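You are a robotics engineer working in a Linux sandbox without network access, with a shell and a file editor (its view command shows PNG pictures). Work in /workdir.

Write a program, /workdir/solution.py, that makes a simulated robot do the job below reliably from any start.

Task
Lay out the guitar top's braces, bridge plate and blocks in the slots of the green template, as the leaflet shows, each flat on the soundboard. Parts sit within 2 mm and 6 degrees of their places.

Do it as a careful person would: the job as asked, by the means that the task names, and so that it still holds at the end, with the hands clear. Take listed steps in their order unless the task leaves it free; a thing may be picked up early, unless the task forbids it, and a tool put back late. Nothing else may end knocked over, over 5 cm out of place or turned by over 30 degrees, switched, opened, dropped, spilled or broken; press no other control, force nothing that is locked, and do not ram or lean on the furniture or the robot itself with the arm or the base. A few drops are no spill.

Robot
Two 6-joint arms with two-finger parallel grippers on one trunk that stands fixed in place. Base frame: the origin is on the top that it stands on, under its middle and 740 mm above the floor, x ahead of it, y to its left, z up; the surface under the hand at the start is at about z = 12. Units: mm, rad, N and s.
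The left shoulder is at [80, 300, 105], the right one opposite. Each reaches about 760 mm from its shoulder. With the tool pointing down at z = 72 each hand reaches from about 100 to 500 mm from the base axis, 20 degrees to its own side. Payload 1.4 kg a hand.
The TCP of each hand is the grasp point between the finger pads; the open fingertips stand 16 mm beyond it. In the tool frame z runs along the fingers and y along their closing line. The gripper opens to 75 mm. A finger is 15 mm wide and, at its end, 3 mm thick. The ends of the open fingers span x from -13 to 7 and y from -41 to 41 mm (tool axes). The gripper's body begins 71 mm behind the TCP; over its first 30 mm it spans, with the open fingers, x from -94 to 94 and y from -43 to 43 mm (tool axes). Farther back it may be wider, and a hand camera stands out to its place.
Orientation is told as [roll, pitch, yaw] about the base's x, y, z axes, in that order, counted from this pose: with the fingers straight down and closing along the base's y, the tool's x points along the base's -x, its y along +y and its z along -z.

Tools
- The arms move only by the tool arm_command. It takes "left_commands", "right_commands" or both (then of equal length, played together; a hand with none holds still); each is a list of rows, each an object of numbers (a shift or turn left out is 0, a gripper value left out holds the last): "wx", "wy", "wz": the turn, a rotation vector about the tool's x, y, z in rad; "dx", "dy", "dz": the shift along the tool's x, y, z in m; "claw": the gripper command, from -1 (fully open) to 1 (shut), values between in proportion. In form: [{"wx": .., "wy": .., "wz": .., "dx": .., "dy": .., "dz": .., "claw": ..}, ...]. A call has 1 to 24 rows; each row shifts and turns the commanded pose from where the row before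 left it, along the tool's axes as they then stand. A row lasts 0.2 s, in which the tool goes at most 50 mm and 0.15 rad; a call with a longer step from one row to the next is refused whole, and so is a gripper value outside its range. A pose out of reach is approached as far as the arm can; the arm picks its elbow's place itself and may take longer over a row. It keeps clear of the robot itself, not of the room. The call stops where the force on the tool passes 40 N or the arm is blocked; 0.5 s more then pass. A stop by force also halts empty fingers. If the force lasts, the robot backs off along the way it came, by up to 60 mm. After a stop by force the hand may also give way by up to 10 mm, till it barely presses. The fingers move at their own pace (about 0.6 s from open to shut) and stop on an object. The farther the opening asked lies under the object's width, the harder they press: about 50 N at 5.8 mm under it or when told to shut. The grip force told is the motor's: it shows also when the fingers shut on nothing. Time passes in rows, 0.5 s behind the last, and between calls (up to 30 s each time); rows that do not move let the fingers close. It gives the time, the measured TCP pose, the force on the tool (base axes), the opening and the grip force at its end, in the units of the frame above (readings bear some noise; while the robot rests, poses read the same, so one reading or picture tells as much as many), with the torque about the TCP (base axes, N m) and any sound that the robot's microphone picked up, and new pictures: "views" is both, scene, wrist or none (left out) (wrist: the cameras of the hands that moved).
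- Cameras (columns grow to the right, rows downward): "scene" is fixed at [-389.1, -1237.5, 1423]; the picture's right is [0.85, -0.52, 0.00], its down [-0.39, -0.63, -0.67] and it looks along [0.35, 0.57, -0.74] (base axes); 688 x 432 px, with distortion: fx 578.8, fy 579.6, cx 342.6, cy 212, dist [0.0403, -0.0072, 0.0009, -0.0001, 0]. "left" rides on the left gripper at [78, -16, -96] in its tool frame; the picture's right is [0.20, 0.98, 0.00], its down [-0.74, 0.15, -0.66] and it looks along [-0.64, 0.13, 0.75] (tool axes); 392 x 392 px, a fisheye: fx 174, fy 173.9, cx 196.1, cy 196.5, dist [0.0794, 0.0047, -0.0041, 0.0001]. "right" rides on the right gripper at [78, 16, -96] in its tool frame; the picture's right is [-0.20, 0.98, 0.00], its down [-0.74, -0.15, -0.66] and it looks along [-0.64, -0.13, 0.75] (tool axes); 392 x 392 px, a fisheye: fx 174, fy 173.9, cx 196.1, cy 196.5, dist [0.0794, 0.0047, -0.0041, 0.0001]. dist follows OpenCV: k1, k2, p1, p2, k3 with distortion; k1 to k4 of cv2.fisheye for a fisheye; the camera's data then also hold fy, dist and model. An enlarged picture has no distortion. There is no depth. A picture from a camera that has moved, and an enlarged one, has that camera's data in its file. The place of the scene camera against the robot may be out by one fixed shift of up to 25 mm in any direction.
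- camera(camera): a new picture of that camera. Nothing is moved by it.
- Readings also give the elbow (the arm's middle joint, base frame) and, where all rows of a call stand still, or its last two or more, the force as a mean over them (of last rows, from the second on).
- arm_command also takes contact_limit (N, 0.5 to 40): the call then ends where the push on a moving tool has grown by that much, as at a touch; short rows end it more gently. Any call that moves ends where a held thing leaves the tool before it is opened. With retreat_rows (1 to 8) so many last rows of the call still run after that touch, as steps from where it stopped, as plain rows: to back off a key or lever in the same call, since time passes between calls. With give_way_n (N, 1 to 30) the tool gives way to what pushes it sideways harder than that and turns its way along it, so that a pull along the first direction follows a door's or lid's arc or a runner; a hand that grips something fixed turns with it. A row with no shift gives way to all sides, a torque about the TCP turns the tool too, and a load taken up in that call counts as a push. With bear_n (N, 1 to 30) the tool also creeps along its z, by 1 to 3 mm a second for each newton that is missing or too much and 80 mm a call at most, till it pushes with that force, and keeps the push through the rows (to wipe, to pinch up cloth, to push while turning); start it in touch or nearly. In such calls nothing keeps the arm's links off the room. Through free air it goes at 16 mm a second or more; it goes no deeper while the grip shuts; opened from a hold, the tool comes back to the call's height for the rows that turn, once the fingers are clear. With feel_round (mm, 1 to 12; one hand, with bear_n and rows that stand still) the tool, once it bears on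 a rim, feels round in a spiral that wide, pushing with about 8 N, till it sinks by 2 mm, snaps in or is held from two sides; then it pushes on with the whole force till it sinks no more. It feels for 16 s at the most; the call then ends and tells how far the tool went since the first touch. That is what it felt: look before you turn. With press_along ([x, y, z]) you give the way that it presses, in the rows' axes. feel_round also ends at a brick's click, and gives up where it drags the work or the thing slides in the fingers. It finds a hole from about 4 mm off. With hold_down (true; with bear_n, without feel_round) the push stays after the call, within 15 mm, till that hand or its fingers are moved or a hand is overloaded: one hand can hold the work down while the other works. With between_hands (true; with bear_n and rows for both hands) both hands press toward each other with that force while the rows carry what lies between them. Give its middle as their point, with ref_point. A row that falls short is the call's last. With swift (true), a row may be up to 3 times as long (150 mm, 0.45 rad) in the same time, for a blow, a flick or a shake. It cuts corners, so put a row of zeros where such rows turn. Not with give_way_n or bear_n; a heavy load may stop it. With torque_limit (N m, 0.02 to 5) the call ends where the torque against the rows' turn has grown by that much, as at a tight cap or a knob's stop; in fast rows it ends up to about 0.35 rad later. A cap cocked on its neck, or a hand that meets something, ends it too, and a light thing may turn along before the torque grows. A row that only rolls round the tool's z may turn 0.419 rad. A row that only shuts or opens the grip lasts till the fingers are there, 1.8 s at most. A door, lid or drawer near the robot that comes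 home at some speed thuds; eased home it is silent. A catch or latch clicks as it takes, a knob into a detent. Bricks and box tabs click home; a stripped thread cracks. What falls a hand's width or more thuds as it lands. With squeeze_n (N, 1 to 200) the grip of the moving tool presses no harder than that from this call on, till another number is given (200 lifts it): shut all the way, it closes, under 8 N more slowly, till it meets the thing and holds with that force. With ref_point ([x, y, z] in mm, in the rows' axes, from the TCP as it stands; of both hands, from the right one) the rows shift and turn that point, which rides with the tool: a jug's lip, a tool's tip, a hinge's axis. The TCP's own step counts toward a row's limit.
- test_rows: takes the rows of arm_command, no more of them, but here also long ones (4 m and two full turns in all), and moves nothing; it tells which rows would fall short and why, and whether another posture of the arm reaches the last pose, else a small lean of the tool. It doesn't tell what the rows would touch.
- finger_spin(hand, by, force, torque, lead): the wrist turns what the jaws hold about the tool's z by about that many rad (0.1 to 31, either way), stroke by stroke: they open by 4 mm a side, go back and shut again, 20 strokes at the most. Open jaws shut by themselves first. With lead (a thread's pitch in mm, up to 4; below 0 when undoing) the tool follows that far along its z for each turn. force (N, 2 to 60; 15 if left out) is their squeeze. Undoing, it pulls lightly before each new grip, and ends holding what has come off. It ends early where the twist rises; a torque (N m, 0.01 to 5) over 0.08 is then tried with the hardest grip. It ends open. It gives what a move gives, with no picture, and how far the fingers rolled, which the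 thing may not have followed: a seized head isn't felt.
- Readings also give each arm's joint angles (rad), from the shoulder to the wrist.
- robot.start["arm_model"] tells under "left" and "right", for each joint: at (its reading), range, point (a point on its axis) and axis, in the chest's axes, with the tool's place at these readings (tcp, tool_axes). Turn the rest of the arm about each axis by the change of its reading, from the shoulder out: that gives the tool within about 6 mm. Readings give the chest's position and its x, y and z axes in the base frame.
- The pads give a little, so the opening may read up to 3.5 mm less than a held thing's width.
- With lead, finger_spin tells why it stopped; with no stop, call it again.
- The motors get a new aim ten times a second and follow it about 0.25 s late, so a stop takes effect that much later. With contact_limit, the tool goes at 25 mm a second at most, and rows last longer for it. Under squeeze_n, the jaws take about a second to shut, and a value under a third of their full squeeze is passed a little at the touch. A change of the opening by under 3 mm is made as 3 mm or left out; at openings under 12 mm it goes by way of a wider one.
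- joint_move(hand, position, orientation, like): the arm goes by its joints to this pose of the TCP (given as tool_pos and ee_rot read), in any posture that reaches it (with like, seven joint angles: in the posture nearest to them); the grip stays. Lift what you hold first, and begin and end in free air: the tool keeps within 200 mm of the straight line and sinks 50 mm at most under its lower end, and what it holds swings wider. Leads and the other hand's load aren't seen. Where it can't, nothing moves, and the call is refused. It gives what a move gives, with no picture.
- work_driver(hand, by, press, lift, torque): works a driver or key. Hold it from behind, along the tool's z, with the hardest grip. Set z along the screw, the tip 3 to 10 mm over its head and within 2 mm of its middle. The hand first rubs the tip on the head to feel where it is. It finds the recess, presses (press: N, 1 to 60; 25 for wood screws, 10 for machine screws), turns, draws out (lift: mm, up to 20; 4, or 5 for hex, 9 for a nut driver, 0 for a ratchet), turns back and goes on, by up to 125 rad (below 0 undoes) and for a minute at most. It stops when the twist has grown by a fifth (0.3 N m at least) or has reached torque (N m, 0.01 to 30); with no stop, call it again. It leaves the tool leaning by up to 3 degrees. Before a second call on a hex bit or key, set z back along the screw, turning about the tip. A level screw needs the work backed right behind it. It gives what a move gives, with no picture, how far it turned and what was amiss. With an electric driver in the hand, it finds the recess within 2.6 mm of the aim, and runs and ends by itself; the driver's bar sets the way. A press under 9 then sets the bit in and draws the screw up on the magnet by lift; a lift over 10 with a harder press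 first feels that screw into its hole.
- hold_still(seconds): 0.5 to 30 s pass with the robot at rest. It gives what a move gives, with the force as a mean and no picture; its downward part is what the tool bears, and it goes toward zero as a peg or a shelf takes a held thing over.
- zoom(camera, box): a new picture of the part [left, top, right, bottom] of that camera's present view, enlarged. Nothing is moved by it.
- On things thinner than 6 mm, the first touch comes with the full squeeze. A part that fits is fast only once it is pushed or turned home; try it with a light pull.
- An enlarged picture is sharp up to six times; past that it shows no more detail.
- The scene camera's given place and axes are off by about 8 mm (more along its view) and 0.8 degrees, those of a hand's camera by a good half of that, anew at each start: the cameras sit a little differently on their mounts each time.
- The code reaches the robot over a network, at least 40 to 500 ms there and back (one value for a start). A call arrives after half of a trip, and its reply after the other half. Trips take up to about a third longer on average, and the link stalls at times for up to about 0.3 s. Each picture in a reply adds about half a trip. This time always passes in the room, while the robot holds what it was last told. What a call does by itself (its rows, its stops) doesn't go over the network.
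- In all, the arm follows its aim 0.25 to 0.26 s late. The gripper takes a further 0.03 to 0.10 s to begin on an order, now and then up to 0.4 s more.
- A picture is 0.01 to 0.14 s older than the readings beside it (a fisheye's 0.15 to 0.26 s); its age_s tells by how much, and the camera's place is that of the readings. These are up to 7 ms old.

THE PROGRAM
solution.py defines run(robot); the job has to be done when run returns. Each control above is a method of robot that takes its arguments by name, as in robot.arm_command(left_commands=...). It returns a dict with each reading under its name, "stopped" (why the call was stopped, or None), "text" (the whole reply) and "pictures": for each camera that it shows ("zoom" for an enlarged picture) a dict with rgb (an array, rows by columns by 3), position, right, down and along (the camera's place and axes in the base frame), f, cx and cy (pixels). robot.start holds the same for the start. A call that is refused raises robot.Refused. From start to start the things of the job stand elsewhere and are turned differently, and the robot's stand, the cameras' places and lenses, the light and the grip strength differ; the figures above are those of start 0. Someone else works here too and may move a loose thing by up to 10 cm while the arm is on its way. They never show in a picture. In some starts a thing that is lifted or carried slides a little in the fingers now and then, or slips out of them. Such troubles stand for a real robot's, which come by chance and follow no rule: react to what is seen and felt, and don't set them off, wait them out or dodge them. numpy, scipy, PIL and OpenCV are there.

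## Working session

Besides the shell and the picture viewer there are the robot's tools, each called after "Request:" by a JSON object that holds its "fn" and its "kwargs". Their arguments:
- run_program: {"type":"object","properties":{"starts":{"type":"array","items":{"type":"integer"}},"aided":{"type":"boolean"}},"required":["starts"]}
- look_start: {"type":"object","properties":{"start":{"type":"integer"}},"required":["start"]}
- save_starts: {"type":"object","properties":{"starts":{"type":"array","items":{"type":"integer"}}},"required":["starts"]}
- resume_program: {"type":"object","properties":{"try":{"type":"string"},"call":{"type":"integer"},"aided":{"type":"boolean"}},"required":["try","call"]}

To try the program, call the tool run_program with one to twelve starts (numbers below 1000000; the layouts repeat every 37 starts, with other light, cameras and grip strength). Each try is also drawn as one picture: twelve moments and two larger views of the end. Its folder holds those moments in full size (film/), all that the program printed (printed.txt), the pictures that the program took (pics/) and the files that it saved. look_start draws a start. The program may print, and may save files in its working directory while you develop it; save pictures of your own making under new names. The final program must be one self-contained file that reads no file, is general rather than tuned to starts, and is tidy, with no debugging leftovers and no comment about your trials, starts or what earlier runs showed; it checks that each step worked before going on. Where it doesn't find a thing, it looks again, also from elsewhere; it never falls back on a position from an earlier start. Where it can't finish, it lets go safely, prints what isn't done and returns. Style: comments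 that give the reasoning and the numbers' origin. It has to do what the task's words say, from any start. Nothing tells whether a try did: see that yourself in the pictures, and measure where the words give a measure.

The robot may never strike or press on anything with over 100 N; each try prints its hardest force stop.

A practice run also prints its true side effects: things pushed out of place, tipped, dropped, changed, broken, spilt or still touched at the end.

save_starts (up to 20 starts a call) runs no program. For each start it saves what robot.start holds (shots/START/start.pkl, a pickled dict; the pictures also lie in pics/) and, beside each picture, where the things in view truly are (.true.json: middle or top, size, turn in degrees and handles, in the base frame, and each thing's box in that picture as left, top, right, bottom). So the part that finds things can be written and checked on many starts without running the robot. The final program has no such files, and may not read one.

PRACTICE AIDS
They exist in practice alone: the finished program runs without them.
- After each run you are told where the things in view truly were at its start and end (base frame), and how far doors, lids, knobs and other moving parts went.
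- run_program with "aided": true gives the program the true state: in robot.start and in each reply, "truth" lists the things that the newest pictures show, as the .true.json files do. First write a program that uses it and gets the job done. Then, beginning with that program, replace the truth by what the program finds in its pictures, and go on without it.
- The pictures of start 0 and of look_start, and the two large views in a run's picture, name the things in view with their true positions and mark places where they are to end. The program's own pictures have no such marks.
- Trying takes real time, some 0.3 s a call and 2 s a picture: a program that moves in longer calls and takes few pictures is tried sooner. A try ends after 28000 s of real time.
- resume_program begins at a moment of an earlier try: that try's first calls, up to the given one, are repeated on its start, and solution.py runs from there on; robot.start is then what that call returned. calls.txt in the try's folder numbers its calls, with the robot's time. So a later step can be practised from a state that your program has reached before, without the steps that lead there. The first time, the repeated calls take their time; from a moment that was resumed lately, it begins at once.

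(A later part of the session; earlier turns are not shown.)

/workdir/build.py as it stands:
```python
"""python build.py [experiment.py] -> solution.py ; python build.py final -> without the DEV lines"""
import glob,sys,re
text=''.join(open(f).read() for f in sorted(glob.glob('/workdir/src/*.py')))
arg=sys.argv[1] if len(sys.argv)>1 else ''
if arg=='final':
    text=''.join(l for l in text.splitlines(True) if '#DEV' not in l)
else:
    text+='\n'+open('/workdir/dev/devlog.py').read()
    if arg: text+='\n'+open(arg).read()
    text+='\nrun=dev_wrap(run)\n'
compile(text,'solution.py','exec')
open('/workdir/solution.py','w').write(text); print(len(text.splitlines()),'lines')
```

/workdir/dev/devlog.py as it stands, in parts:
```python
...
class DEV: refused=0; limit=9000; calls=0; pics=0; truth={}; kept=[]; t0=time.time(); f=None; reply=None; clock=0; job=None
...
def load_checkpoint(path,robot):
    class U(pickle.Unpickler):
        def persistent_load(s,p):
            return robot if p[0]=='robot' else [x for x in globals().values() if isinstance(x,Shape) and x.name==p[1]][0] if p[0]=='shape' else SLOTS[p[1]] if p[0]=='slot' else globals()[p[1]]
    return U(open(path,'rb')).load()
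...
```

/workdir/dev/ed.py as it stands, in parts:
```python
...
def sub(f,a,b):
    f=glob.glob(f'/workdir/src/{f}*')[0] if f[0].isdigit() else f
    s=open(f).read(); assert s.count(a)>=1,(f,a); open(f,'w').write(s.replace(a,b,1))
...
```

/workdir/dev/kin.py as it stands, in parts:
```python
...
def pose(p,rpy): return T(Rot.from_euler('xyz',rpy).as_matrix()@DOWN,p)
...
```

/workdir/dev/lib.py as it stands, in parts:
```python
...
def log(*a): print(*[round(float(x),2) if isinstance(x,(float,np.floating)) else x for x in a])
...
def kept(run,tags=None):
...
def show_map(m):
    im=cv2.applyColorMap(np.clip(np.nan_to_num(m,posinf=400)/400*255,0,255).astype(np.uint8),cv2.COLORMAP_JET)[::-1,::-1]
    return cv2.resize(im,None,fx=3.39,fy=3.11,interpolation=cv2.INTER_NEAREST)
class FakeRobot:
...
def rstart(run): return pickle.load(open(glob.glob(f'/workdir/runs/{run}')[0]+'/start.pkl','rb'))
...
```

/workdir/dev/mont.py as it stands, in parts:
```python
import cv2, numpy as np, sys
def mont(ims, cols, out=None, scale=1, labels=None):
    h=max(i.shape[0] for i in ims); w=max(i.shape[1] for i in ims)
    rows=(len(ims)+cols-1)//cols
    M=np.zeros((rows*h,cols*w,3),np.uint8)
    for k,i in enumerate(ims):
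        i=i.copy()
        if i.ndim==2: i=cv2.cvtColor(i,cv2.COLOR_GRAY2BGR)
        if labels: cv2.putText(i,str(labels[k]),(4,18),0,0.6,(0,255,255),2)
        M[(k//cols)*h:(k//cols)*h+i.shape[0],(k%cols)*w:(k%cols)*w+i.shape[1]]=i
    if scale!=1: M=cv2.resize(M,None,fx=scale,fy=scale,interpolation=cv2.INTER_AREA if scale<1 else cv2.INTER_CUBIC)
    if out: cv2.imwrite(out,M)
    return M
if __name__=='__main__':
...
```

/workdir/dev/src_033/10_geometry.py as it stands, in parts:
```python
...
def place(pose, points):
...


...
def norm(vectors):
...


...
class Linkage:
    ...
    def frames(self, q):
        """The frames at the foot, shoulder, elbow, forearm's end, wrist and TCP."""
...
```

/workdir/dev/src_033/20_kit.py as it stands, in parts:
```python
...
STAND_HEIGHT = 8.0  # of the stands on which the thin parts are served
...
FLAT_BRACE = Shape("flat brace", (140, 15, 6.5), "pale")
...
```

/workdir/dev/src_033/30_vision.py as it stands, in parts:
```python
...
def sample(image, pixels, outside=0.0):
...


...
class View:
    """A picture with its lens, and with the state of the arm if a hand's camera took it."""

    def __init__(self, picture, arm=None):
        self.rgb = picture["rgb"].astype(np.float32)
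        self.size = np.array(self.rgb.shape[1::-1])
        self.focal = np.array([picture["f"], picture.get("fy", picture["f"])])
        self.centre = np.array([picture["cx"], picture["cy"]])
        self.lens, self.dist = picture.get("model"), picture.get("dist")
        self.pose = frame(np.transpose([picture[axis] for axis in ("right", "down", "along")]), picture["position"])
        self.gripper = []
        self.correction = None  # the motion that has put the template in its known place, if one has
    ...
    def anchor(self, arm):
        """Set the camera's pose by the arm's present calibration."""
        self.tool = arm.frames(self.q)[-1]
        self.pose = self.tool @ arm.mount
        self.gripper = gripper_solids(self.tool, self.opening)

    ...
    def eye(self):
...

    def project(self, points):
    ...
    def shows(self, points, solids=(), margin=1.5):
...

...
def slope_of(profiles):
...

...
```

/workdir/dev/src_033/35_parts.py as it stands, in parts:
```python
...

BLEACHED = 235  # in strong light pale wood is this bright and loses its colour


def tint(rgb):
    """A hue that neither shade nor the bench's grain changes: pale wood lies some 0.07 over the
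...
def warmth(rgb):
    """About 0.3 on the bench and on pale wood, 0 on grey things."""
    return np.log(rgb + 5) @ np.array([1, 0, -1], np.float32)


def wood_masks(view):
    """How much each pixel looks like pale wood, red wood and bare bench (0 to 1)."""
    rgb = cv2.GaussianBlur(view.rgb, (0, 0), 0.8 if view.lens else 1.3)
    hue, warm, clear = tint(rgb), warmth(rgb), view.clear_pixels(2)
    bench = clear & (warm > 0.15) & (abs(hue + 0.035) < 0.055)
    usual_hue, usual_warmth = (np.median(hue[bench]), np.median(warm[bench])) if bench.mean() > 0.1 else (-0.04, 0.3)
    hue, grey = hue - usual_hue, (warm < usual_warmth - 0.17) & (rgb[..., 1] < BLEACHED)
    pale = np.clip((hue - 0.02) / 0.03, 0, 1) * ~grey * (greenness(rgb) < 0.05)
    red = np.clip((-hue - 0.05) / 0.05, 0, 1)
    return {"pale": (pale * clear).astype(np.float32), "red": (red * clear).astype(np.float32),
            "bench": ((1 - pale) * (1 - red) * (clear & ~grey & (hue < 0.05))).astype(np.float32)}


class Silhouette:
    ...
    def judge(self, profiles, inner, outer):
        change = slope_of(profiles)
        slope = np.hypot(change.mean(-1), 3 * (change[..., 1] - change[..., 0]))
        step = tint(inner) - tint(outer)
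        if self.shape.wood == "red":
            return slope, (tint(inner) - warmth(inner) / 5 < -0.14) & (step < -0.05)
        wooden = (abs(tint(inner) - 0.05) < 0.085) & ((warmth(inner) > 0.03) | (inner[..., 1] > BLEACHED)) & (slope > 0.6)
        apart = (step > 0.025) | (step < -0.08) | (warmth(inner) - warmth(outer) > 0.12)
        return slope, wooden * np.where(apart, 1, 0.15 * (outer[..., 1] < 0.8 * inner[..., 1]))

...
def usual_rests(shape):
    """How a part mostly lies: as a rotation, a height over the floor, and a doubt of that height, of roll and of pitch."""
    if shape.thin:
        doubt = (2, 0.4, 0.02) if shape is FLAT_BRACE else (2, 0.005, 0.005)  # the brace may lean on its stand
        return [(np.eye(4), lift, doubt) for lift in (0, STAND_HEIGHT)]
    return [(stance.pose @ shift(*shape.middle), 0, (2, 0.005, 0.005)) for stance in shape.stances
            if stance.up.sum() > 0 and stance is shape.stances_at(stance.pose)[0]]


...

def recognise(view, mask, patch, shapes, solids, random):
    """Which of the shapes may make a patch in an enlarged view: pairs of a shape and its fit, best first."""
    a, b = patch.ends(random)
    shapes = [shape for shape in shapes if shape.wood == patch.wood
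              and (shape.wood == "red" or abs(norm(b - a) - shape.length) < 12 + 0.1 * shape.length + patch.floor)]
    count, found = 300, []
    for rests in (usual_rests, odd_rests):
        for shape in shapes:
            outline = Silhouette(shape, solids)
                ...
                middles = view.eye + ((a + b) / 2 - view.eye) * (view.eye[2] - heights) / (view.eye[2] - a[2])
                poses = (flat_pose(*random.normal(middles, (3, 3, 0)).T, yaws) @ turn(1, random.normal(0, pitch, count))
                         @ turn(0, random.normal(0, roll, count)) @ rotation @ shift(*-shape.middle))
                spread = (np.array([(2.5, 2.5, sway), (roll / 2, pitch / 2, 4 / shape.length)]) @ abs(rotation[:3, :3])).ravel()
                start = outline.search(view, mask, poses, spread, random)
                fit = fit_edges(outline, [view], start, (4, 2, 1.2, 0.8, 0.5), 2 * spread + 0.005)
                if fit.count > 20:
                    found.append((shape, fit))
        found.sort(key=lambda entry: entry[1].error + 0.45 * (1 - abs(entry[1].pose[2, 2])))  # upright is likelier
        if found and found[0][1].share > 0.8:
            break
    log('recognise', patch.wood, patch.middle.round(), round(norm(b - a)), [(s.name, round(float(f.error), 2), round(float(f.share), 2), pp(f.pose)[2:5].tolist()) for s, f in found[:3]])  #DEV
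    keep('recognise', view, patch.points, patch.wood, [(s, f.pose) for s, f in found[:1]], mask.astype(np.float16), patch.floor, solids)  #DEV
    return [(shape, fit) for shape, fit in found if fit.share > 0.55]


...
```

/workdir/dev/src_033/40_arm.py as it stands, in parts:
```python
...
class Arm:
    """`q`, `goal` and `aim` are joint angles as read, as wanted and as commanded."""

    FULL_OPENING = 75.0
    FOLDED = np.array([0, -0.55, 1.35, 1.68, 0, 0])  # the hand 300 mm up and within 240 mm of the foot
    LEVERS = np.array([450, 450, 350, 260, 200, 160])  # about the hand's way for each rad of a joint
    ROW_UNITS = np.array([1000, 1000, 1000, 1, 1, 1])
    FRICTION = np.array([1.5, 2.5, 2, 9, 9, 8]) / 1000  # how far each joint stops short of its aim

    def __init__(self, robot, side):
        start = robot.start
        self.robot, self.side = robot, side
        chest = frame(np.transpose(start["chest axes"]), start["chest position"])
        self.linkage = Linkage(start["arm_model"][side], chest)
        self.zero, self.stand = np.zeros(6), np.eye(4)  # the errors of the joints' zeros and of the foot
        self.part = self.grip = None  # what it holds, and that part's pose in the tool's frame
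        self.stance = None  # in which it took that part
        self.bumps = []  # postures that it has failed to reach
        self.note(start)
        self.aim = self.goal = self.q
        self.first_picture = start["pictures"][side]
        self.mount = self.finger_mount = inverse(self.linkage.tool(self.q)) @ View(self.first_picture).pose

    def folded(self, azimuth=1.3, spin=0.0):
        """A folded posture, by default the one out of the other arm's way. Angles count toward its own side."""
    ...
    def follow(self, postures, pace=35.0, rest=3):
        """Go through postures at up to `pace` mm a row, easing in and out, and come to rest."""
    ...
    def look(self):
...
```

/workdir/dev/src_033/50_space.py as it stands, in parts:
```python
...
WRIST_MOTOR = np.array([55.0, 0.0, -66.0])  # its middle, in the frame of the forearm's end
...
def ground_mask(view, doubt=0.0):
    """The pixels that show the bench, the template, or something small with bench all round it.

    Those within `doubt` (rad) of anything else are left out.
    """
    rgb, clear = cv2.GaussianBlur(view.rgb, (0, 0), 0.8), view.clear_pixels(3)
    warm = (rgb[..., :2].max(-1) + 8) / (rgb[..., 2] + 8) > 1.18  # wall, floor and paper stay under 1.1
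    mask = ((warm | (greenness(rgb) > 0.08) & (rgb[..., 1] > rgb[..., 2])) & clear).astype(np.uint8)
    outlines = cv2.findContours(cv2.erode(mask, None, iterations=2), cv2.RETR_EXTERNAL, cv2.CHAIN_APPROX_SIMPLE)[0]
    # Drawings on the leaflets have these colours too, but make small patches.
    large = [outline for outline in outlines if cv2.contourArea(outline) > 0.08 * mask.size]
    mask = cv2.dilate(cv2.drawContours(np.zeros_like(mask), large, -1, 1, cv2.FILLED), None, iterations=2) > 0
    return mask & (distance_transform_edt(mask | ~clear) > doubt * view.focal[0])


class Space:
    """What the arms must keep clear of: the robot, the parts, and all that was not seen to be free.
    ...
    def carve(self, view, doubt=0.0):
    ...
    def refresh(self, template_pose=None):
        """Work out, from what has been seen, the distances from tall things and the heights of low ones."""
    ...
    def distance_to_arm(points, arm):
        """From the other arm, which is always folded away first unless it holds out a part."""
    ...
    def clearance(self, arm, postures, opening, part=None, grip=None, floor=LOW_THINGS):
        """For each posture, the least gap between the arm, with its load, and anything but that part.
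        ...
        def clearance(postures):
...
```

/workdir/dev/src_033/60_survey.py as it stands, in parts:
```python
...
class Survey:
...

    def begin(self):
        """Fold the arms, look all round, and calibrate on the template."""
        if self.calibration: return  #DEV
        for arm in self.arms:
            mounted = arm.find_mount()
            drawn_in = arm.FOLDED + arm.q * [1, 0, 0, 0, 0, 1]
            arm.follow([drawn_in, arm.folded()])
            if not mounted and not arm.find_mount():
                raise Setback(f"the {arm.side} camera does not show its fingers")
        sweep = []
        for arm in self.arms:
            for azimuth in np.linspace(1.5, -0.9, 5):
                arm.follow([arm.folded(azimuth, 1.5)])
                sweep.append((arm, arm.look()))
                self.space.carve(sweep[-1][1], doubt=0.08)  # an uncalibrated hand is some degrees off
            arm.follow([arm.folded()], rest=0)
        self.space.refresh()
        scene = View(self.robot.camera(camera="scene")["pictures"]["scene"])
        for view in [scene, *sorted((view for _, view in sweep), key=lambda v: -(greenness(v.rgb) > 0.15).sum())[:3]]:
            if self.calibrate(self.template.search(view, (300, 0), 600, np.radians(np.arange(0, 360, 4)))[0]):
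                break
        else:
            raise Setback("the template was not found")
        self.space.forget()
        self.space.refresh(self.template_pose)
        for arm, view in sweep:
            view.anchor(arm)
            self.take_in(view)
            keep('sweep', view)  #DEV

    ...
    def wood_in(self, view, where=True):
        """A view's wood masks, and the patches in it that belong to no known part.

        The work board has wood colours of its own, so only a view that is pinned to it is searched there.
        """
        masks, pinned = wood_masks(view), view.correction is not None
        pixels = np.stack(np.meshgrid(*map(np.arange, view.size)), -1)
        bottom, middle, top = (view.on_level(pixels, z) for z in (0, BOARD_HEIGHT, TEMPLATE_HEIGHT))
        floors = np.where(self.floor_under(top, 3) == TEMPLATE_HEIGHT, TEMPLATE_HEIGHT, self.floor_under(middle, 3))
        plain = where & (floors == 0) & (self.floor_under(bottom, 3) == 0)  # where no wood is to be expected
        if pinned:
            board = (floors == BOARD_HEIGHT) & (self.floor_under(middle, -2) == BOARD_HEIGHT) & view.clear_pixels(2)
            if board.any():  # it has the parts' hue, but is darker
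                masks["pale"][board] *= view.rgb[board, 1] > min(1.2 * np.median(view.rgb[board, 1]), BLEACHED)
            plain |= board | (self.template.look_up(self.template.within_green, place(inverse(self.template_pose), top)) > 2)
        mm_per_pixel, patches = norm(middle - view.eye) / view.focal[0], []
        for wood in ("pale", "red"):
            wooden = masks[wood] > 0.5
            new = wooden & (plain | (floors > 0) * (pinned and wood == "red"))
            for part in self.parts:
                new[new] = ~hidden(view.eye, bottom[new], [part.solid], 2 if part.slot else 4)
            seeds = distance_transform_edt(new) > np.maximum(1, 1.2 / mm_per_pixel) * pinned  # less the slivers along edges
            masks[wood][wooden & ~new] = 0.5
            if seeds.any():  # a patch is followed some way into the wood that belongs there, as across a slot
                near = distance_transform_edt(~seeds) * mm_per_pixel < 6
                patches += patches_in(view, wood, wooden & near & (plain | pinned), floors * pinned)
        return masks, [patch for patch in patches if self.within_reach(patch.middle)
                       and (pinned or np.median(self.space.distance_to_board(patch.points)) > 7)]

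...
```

```bash
cd /workdir && cat dev/ed.py && PYTHONPATH=dev python - <<'E'
from ed import *
sub('35','''BLEACHED = 235  # in strong light pale wood is this bright and loses its colour


''','')
sub('35','''    """About 0.3 on the bench and on pale wood, 0 on grey things."""
    return np.log(rgb + 5) @ np.array([1, 0, -1], np.float32)
''','''    """On the bench and on pale wood 0.2 to 0.45, as the camera's colour cast has it; on grey things 0.27 less."""
    return np.log(rgb + 5) @ np.array([1, 0, -1], np.float32)


def bleached(rgb, share=0.85):
    """The brightest pixels: in strong light pale wood loses its colour there."""
    return rgb[..., 1] > share * np.percentile(rgb[..., 1], 99.8)


def bench_hued(rgb):
    return abs(tint(rgb) + 0.035) < 0.055
''')
sub('35','''    bench = clear & (warm > 0.15) & (abs(hue + 0.035) < 0.055)
    usual_hue, usual_warmth = (np.median(hue[bench]), np.median(warm[bench])) if bench.mean() > 0.1 else (-0.04, 0.3)
    hue, grey = hue - usual_hue, (warm < usual_warmth - 0.17) & (rgb[..., 1] < BLEACHED)
''','''    bench = clear & (warm > view.bench_warmth - 0.14) & bench_hued(rgb)
    usual_hue, usual_warmth = (np.median(hue[bench]), np.median(warm[bench])) if bench.mean() > 0.1 else (-0.04, view.bench_warmth)
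    hue, grey = hue - usual_hue, (warm < usual_warmth - 0.17) & ~bleached(rgb)
''')
sub('35','''        wooden = (abs(tint(inner) - 0.05) < 0.085) & ((warmth(inner) > 0.03) | (inner[..., 1] > BLEACHED)) & (slope > 0.6)
''','''        # A shaded flank runs into its own shadow on the bench, and only the hue tells where.
        slope = np.hypot(slope, 15 * (145 - np.maximum(inner, outer)[..., 1]).clip(0) * slope_of(tint(profiles)))
        wooden = (abs(tint(inner) - 0.05) < 0.085) & ((warmth(inner) > 0.03) | bleached(inner)) & (slope > 0.6)
''')
sub('35','''        doubt = (2, 0.4, 0.02) if shape is FLAT_BRACE else (2, 0.005, 0.005)  # the brace may lean on its stand
        return [(np.eye(4), lift, doubt) for lift in (0, STAND_HEIGHT)]
''','''        doubts = [(2, 0.005, 0.02), (2, 0.4, 0.02)] if shape is FLAT_BRACE else [(2, 0.005, 0.005)]  # it may lean on its stand
        return [(np.eye(4), lift, doubt) for lift in (0, STAND_HEIGHT) for doubt in doubts]
''')
sub('35','''def recognise(view''','''def oddness(pose):
    """A charge on a fit's error for a part that is not level, since most are."""
    return min(4 * (1 - abs(pose[2, 2])), 0.45) + 0.2 * (pose[2, 2] < -0.5)


def recognise(view''')
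sub('35','''entry[1].error + 0.45 * (1 - abs(entry[1].pose[2, 2])))  # upright is likelier''','''entry[1].error + oddness(entry[1].pose))''')
sub('60','''masks["pale"][board] *= view.rgb[board, 1] > min(1.2 * np.median(view.rgb[board, 1]), BLEACHED)''',
 '''masks["pale"][board] *= (view.rgb[board, 1] > 1.2 * np.median(view.rgb[board, 1])) | bleached(view.rgb, 0.93)[board]''')
sub('50','''    warm = (rgb[..., :2].max(-1) + 8) / (rgb[..., 2] + 8) > 1.18  # wall, floor and paper stay under 1.1
''','''    warm = warmth(np.maximum(rgb, rgb[..., [1, 1, 2]])) > view.bench_warmth - 0.14  # half way to wall, floor and paper
''')
sub('30','''        """Set the camera's pose by the arm's present calibration."""
''','''        """Set the camera's pose and colour cast by the arm's present calibration."""
        self.bench_warmth = arm.bench_warmth
''')
sub('30','''    """A picture with its lens, and with the state of the arm if a hand's camera took it."""
''','''    """A picture with its lens, and with the state of the arm if a hand's camera took it."""
    bench_warmth = 0.3  #DEV
''')
sub('40','''        self.part = self.grip = None  # what it holds''','''        self.bench_warmth = 0.3  # how warm its camera shows the bench's colour
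        self.part = self.grip = None  # what it holds''')
sub('40','''    FULL_OPENING = 75.0
''','''    FULL_OPENING = 75.0
    bench_warmth = 0.3  #DEV
''')
sub('60','''        sweep = []
        for arm in self.arms:
            for azimuth in np.linspace(1.5, -0.9, 5):
                arm.follow([arm.folded(azimuth, 1.5)])
                sweep.append((arm, arm.look()))
                self.space.carve(sweep[-1][1], doubt=0.08)  # an uncalibrated hand is some degrees off
            arm.follow([arm.folded()], rest=0)
        self.space.refresh()
''','''        sweep = [(arm, view) for arm in self.arms for view in self.look_round(arm)]
        self.space.refresh()
''')
sub('60','''    def begin(self):
''','''    def look_round(self, arm):
        """Swing a folded arm round, and note the free space and the bench's colour. Gives the views."""
        views, cells = [], self.space.cells
        for azimuth in np.linspace(1.5, -0.9, 5):
            arm.follow([arm.folded(azimuth, 1.5)])
            views.append(arm.look())
        arm.follow([arm.folded()], rest=0)
        around = cells[(norm(cells - arm.linkage.foot) < 500) & (cells[..., 0] > 0)]
        colours = np.vstack([sample(view.rgb, view.project(around))[view.shows(around)] for view in views])
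        arm.bench_warmth = np.median([arm.bench_warmth, *warmth(colours[bench_hued(colours)])])
        for view in views:
            view.anchor(arm)
            self.space.carve(view, doubt=0.08)  # an uncalibrated hand is some degrees off
        return views

    def begin(self):
''')
E
cd dev; cat > t51.py <<'E'
from lib import *
maps=[]
for d in sorted(glob.glob('/workdir/runs/033*')):
    run=d.split('/')[-1]; R=FakeRobot(rstart(run)); arms={s:Arm(R,s) for s in('left','right')}
    sp=Space(list(arms.values())); S=[k[2] for k in kept(run,['sweep'])]; W={}
    for s,arm in arms.items():
        around=sp.cells[(norm(sp.cells-arm.linkage.foot)<500)&(sp.cells[...,0]>0)]
        c=np.vstack([sample(v.rgb,v.project(around))[v.shows(around)] for v in S if v.side==s]); W[s]=np.median(warmth(c[bench_hued(c)]))
        print(run[-2:],s[0],W[s].round(3),bench_hued(c).mean().round(2),np.median(tint(c[bench_hued(c)])).round(3),end='; ')
    for k in kept(run,['take_in']): k[2].bench_warmth=W[k[2].side]; sp.carve(k[2])
    maps.append(cv2.resize(show_map(sp.free_from)[:310],None,fx=.6,fy=.6,interpolation=cv2.INTER_NEAREST))
maps+=[maps[0]*0]*2
cv2.imwrite('../view/a.png',np.vstack([np.hstack(maps[i:i+3]) for i in range(0,12,3)]))
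job=load_checkpoint('/workdir/runs/033_start31/cp/1160.pkl',FakeRobot(None))[0]; l,r=job.arms
q=np.array([1.346,0.812,0.495,1.658,-0.042,-0.362]); fr=r.frames(q)
print('\n',job.space.clearance(r,q[None],28,floor=None),[f[:3,3].round() for f in fr[1:]],place(fr[3],WRIST_MOTOR).round(),[f[:3,3].round() for f in l.frames(l.folded())[1:]])
print([(job.space.distance_to_arm(p,l)).round() for p in (fr[3][:3,3],fr[4][:3,3],place(fr[3],WRIST_MOTOR),fr[5][:3,3])])
E
rm -f ../view/a.png; python t51.py
```

```text
import glob
def sub(f,a,b):
    f=glob.glob(f'/workdir/src/{f}*')[0] if f[0].isdigit() else f
    s=open(f).read(); assert s.count(a)>=1,(f,a); open(f,'w').write(s.replace(a,b,1))
def cut(f,a,b,new=''):
    """replace from a up to (not including) b"""
    f=glob.glob(f'/workdir/src/{f}*')[0] if f[0].isdigit() else f
    s=open(f).read(); i=s.index(a); j=s.index(b,i+1) if b else len(s); open(f,'w').write(s[:i]+new+s[j:])
23 l 0.321 0.82 -0.023; 23 r 0.354 0.68 -0.032; 26 l 0.379 0.96 -0.065; 26 r 0.295 0.7 -0.031; 27 l 0.28 0.96 -0.053; 27 r 0.289 0.73 -0.057; 28 l 0.318 0.94 -0.045; 28 r 0.257 0.68 -0.028; 29 l 0.262 0.95 -0.051; 29 r 0.198 0.71 -0.032; 30 l 0.295 0.89 -0.039; 30 r 0.303 0.73 -0.047; 31 l 0.305 0.89 -0.05; 31 r 0.319 0.81 -0.047; 34 l 0.453 0.95 -0.065; 34 r 0.359 0.72 -0.051; 35 l 0.291 0.66 -0.028; 35 r 0.332 0.71 -0.037; 36 l 0.367 0.95 -0.051; 36 r 0.314 0.7 -0.036; 
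 [16.84] [array([  68., -279.,  106.]), array([112., -90., 285.]), array([169., 148., 348.]), array([172., 159., 275.]), array([164., 145., 103.])] [184. 210. 291.] [array([ 60., 317., 107.]), array([ 22., 185., 332.]), array([ 70., 358., 508.]), array([ 83., 404., 453.]), array([103., 478., 298.])]
[np.float64(67.0), np.float64(67.0), np.float64(69.0), np.float64(104.0)]
```

View /workdir/view/a.png

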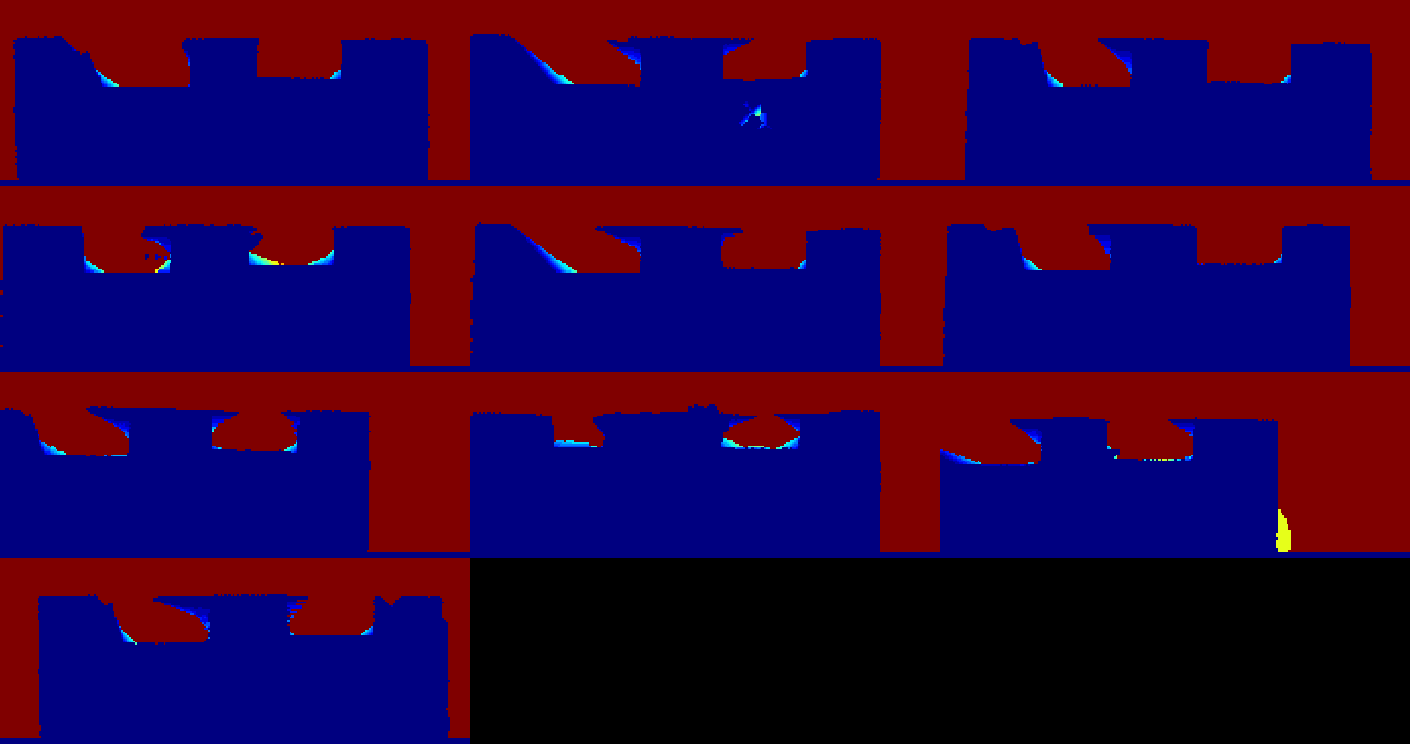

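```bash
cd /workdir && python build.py && wc -l src/* && cat src/40_arm.py
```

```text
2445 lines
   188 src/10_geometry.py
   153 src/20_kit.py
   353 src/30_vision.py
   177 src/35_parts.py
   254 src/40_arm.py
   222 src/50_space.py
    67 src/55_grasps.py
   357 src/60_survey.py
   318 src/70_handling.py
   260 src/80_job.py
  2349 total


# ----------------------------------------------------------------------------------------------
# An arm: its moves, its camera and its calibration
# ----------------------------------------------------------------------------------------------

class Setback(Exception):
    """A step did not work; whoever catches this looks at things anew."""


class Arm:
    """`q`, `goal` and `aim` are joint angles as read, as wanted and as commanded."""

    FULL_OPENING = 75.0
    bench_warmth = 0.3  #DEV
    FOLDED = np.array([0, -0.55, 1.35, 1.68, 0, 0])  # the hand 300 mm up and within 240 mm of the foot
    LEVERS = np.array([450, 450, 350, 260, 200, 160])  # about the hand's way for each rad of a joint
    ROW_UNITS = np.array([1000, 1000, 1000, 1, 1, 1])
    FRICTION = np.array([1.5, 2.5, 2, 9, 9, 8]) / 1000  # how far each joint stops short of its aim

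    def __init__(self, robot, side):
        start = robot.start
        self.robot, self.side = robot, side
        chest = frame(np.transpose(start["chest axes"]), start["chest position"])
        self.linkage = Linkage(start["arm_model"][side], chest)
        self.zero, self.stand = np.zeros(6), np.eye(4)  # the errors of the joints' zeros and of the foot
        self.bench_warmth = 0.3  # how warm its camera shows the bench's colour
        self.part = self.grip = None  # what it holds, and that part's pose in the tool's frame
        self.stance = None  # in which it took that part
        self.bumps = []  # postures that it has failed to reach
        self.note(start)
        self.aim = self.goal = self.q
        self.first_picture = start["pictures"][side]
        self.mount = self.finger_mount = inverse(self.linkage.tool(self.q)) @ View(self.first_picture).pose

    def folded(self, azimuth=1.3, spin=0.0):
        """A folded posture, by default the one out of the other arm's way. Angles count toward its own side."""
        return self.FOLDED + np.sign(self.linkage.foot[1]) * np.array([azimuth, 0, 0, 0, 0, spin])

    def note(self, reply):
        read = frame(Rotation.from_euler("xyz", reply[f"{self.side}_ee_rot"]).as_matrix(), reply[f"{self.side}_tool_pos"])
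        self.q = self.linkage.solve(read @ TOOL_DOWN)
        self.opening = reply[f"{self.side}_width"]
        self.force = np.array(reply.get(f"{self.side}_mean force", reply[f"{self.side}_ft_force"]))
        if self.part is not None:
            self.part.pose = self.tool @ self.grip

    def frames(self, q):
        """Where the links truly are at these readings."""
        return [self.stand @ pose for pose in self.linkage.frames(q + self.zero + self.linkage.sag(q))]

    @property
    def tool(self):
        return self.frames(self.q)[-1]

    def solve(self, tool):
        """The readings at which the tool truly has these poses."""
        q = self.linkage.solve(inverse(self.stand) @ tool) - self.zero
        return q - self.linkage.sag(q - self.linkage.sag(q))

    def send(self, aims, opening=None, **options):
        """Play one row for each aim."""
        goal, self.goal = self.goal, self.aim  # as it has to be if this fails
        for first in range(0, len(aims), 24):
            rows, commanded = [], self.linkage.tool(self.aim)
            for pose in self.linkage.tool(np.array(aims[first:first + 24])):
                # The robot rounds a row to 0.1 mm and 0.1 mrad; the next row makes up for that.
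                step = (to_twist(inverse(commanded) @ pose) / self.ROW_UNITS).round(4)
                commanded = commanded @ from_twist(step * self.ROW_UNITS)
                rows.append(dict(zip(("dx", "dy", "dz", "wx", "wy", "wz"), step.tolist())))
            if opening is not None:
                rows[0]["claw"] = float(np.clip(1 - 2 * opening / self.FULL_OPENING, -1, 1))
            try:
                reply = self.robot.arm_command(**{f"{self.side}_commands": rows}, **options)
            except self.robot.Refused as refusal:
                raise Setback(f"a move was refused: {refusal}")
            self.note(reply)
            keep('send', self.side, self.aim, self.linkage.solve(commanded), self.q, np.array(aims[first:first + 24]), self.force, reply['text'])  #DEV
            stopped = reply["stopped"] or next((reply[key] for key in reply if "out of reach" in key), None)
            if not stopped and norm((self.linkage.tool(self.q) - commanded)[:3, 3]) > 20:
                stopped = "the hand is far from its aim"
            if self.part is not None and self.opening < self.stance.width - 4:
                stopped = "the part has left the tool"
            self.aim = self.goal = self.q if stopped else self.linkage.solve(commanded)
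            if stopped:
                log('stop', stopped)  #DEV
                self.give_up(np.array(aims), str(stopped))
        self.goal = goal

    def give_up(self, aims, reason):
        """After a stop, note what it tells. If the arm has met something, back off along the way it came."""
        if "left the tool" in reason:
            self.part = self.grip = None
        elif "blocked" in reason or "body" in reason or "force" in reason:
            passed = norm(aims - self.q).argmin()
            self.bumps += [self.q, aims[min(passed + 2, len(aims) - 1)]]
            if passed > 0:
                self.send(aims[passed - 1::-1][:3])
                self.goal = self.aim
        raise Setback(f"the {self.side} arm was stopped: {reason}")

    def follow(self, postures, pace=35.0, rest=3):
        """Go through postures at up to `pace` mm a row, easing in and out, and come to rest."""
        if self.linkage.room(postures[-1]) < -0.03:
            raise Setback(f"the {self.side} arm does not reach that far")
        corners = np.array([self.goal, *postures])
        dense = np.vstack([corners[:1], *(np.linspace(a, b, 21)[1:] for a, b in zip(corners, corners[1:]))])
        poses = self.linkage.tool(dense)
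        steps = to_twist(inverse(poses[:-1]) @ poses[1:])
        effort = np.r_[0, np.cumsum(np.maximum(norm(steps[:, :3]) / pace, norm(steps[:, 3:]) / (0.025 + pace / 400)))]
        count = int(np.ceil(effort[-1])) + 2
        speeds = np.minimum(np.minimum(np.arange(1, count + 1), np.arange(count, 0, -1)), 3)
        marks = np.cumsum(speeds) / speeds.sum() * effort[-1]
        aims, lead = [], self.aim - self.goal
        for goal in np.transpose([np.interp(marks, effort, angles) for angles in dense.T]):
            # Each joint is aimed ahead by what its friction holds it back.
            lead = np.clip(lead + 10 * (goal - self.goal), -self.FRICTION, self.FRICTION)
            self.goal = goal
            aims.append(np.clip(goal + lead, self.linkage.low, self.linkage.high))
        self.send([*aims, *[aims[-1]] * rest])

    def settle(self):
        """Shake the friction out of the joints, which shows where the robot really aims.

        All rows are relative, so without this a small difference would never be made good.
        """
        self.send([self.goal + self.FRICTION * size for size in np.repeat([2.5, -2, 1.5, -1.1, 0.7, 0], 2)])
        off = to_twist(inverse(self.linkage.tool(self.aim)) @ self.linkage.tool(self.q))
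        log('settle', tw(from_twist(off)))  #DEV
        trust = 1 if norm(off * [1, 1, 1, 200, 200, 200]) > 2.5 else 0.5  # any call scatters by half a mm
        self.aim = self.goal = self.aim + trust * (self.q - self.aim)

    def glide(self, *tools, pace=12.0, rest=1):
        """Go through tool poses that lie near each other."""
        self.follow(self.solve(np.array(tools)), pace, rest)
        log('glide off', (self.tool - tools[-1])[:3, 3].round(1), 'dq', (1000 * (self.q - self.goal)).round(), 'F', self.force)  #DEV

    def reach(self, tool):
        """Glide to a pose, and edge the aim on till the height is right to half a mm."""
        self.glide(tool)
        for _ in range(5):
            off = (self.tool - tool)[2, 3]
            if abs(off) < 0.5:
                break
            self.send([self.aim + self.solve(shift(z=-0.8 * np.clip(off, -2, 2)) @ tool) - self.goal] * 2)

    def lift(self, tool):
        """Rise to a pose, or, if that is out of reach, about as high by leaning the upper arm back."""
        posture = self.solve(tool)
        if self.linkage.room(posture) < 0.02:
            lever = norm(self.tool[:2, 3] - self.linkage.foot[:2])
            posture = self.goal - np.eye(6)[1] * min((tool - self.tool)[2, 3] / lever, 0.3)
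        self.follow([np.clip(posture, self.linkage.low + 0.02, self.linkage.high - 0.02)], 12)

    def lower(self, tool, depth):
        """Come down to a pose and go on by steps till the hand lags and bears on something."""
        self.glide(tool, pace=6)
        free_force, free_lag = min(self.force[2], 3), min((self.tool - tool)[2, 3], 1)
        for sunk in np.arange(2, depth + 1.5, 1.5):
            self.glide(shift(z=-sunk) @ tool)
            lag = (self.tool - tool)[2, 3] + sunk
            if lag - free_lag > 1.3 and self.force[2] - free_force > 3:
                return True
            free_lag = min(free_lag, (lag + free_lag) / 2)
        return False

    def open_to(self, opening, squeeze=200):
        self.send([self.aim] * 3, opening, squeeze_n=squeeze)

    def look(self):
        return View(self.robot.camera(camera=self.side)["pictures"][self.side], self)

    def zoom(self, points, least=0.19):
        """An enlarged view of the points, at least so many rad to each side (0.19 is six times)."""
        lens = View(self.first_picture, self)

        def window(points):
            local = place(inverse(lens.pose), points)
            plane = local[:, :2] / np.maximum(local[:, 2:], 0.05 * norm(local)[:, None])
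            return np.array([plane.min(0), plane.max(0)])

        # The picture spans the box's corners without the fisheye's bend, so work back from that span.
        low, high = np.clip(window(points), -1.9, 1.9)
        middle = (low + high) / 2
        wanted = middle + np.array([[-1], [1]]) * np.clip(0.55 * max(high - low), least * np.hypot(1, norm(middle)), 1.3)
        centre = lens.project(place(lens.pose, (*middle, 1)))
        box = least_squares(lambda box: (window(lens.eye + lens.rays(box[[[0, 1], [0, 3], [2, 1], [2, 3]]])) - wanted).ravel(),
                            np.clip(np.r_[centre - 8, centre + 8], 1, lens.size[0] - 1), bounds=(0, lens.size[0])).x
        log('box', box, wanted.ravel())  #DEV
        return View(self.robot.zoom(camera=self.side, box=box.tolist())["pictures"]["zoom"], self)

    def find_mount(self):
        """See where the camera truly sits by looking at the fingers at three openings."""
        views = []
        for opening in (self.FULL_OPENING, 40, 10):
            self.open_to(opening)
            views.append(self.zoom(place(self.tool, [(7, y, z) for y in (-42, 42) for z in (20, -10)])))
        fit = Fingers().fit(views)
        log('mount', self.side, fit.share, tw(inverse(views[0].tool) @ fit.pose))  #DEV
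        if fit.share > 0.7:
            self.mount = self.finger_mount = inverse(fit.pose) @ views[0].pose
        return fit.share > 0.7


class Calibration:
    """The errors of both arms and the template's pose, from sightings of the template and the bench."""

    # How large an arm's errors may well be: joint zeros, the pose of its foot, its camera's mount.
    SPREAD = np.array([0.02, 0.012, 0.012, 0.04, 0.04, 0.04, 8, 4, 2, 0.01, 0.025, 0.001, 0.2, 0.2, 0.2, 0.006, 0.006, 0.006])

    def __init__(self, arms, template_pose):
        self.arms, self.template_pose = arms, template_pose
        self.sightings = {arm.side: [] for arm in arms}
        self.levels = {arm.side: [] for arm in arms}
        self.values = np.r_[template_pose[:3, 3], yaw_of(template_pose), np.zeros(len(self.SPREAD) * len(arms))]

    def add(self, view, fit):
        camera = inverse(fit.pose) @ view.pose
        # The fit's uncertainty, carried over to the camera, plus the arm's own play (1 mm, 4 mrad).
        back = camera[:3, :3].T
        carry = np.block([[back, back @ np.cross(camera[:3, 3], np.eye(3))], [np.zeros((3, 3)), back]])
        spread = carry @ inverse(fit.information) @ carry.T + np.diag([1] * 3 + [0.004 ** 2] * 3)
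        self.sightings[view.side].append((view.q, camera, inverse(np.linalg.cholesky(spread))))

    def add_level(self, arm, point, doubt):
        """Note that a point, as the arm now sees or feels it, lies on the bench."""
        self.levels[arm.side].append((arm.q, place(inverse(arm.tool), [point]), doubt))

    @staticmethod
    def unpack(arm, errors):
        foot = shift(*arm.linkage.foot)
        return errors[:6], foot @ from_twist(errors[6:12]) @ inverse(foot), from_twist(errors[12:]) @ arm.finger_mount

    def misfit(self, values):
        template = flat_pose(*values[:4])
        misfits = [[(values[2] - TEMPLATE_HEIGHT) / 0.3]]
        for arm, errors in zip(self.arms, values[4:].reshape(len(self.arms), -1)):
            zero, stand, mount = self.unpack(arm, errors)
            misfits.append(errors / self.SPREAD)
            if self.sightings[arm.side]:
                q, cameras, weights = map(np.array, zip(*self.sightings[arm.side]))
                tools = stand @ arm.linkage.tool(q + zero + arm.linkage.sag(q))
                misfits.append((weights @ to_twist(inverse(template @ cameras) @ tools @ mount)[..., None]).ravel())
            if self.levels[arm.side]:
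                q, points, doubts = map(np.array, zip(*self.levels[arm.side]))
                tools = stand @ arm.linkage.tool(q + zero + arm.linkage.sag(q))
                misfits.append(place_each(tools, points)[:, 0, 2] / doubts)
        return np.concatenate(misfits)

    def solve(self):
        self.values = least_squares(self.misfit, self.values, loss="soft_l1", f_scale=2, x_scale="jac", max_nfev=15).x
        self.template_pose = flat_pose(*self.values[:4])
        for arm, errors in zip(self.arms, self.values[4:].reshape(len(self.arms), -1)):
            arm.zero, arm.stand, arm.mount = self.unpack(arm, errors)
```

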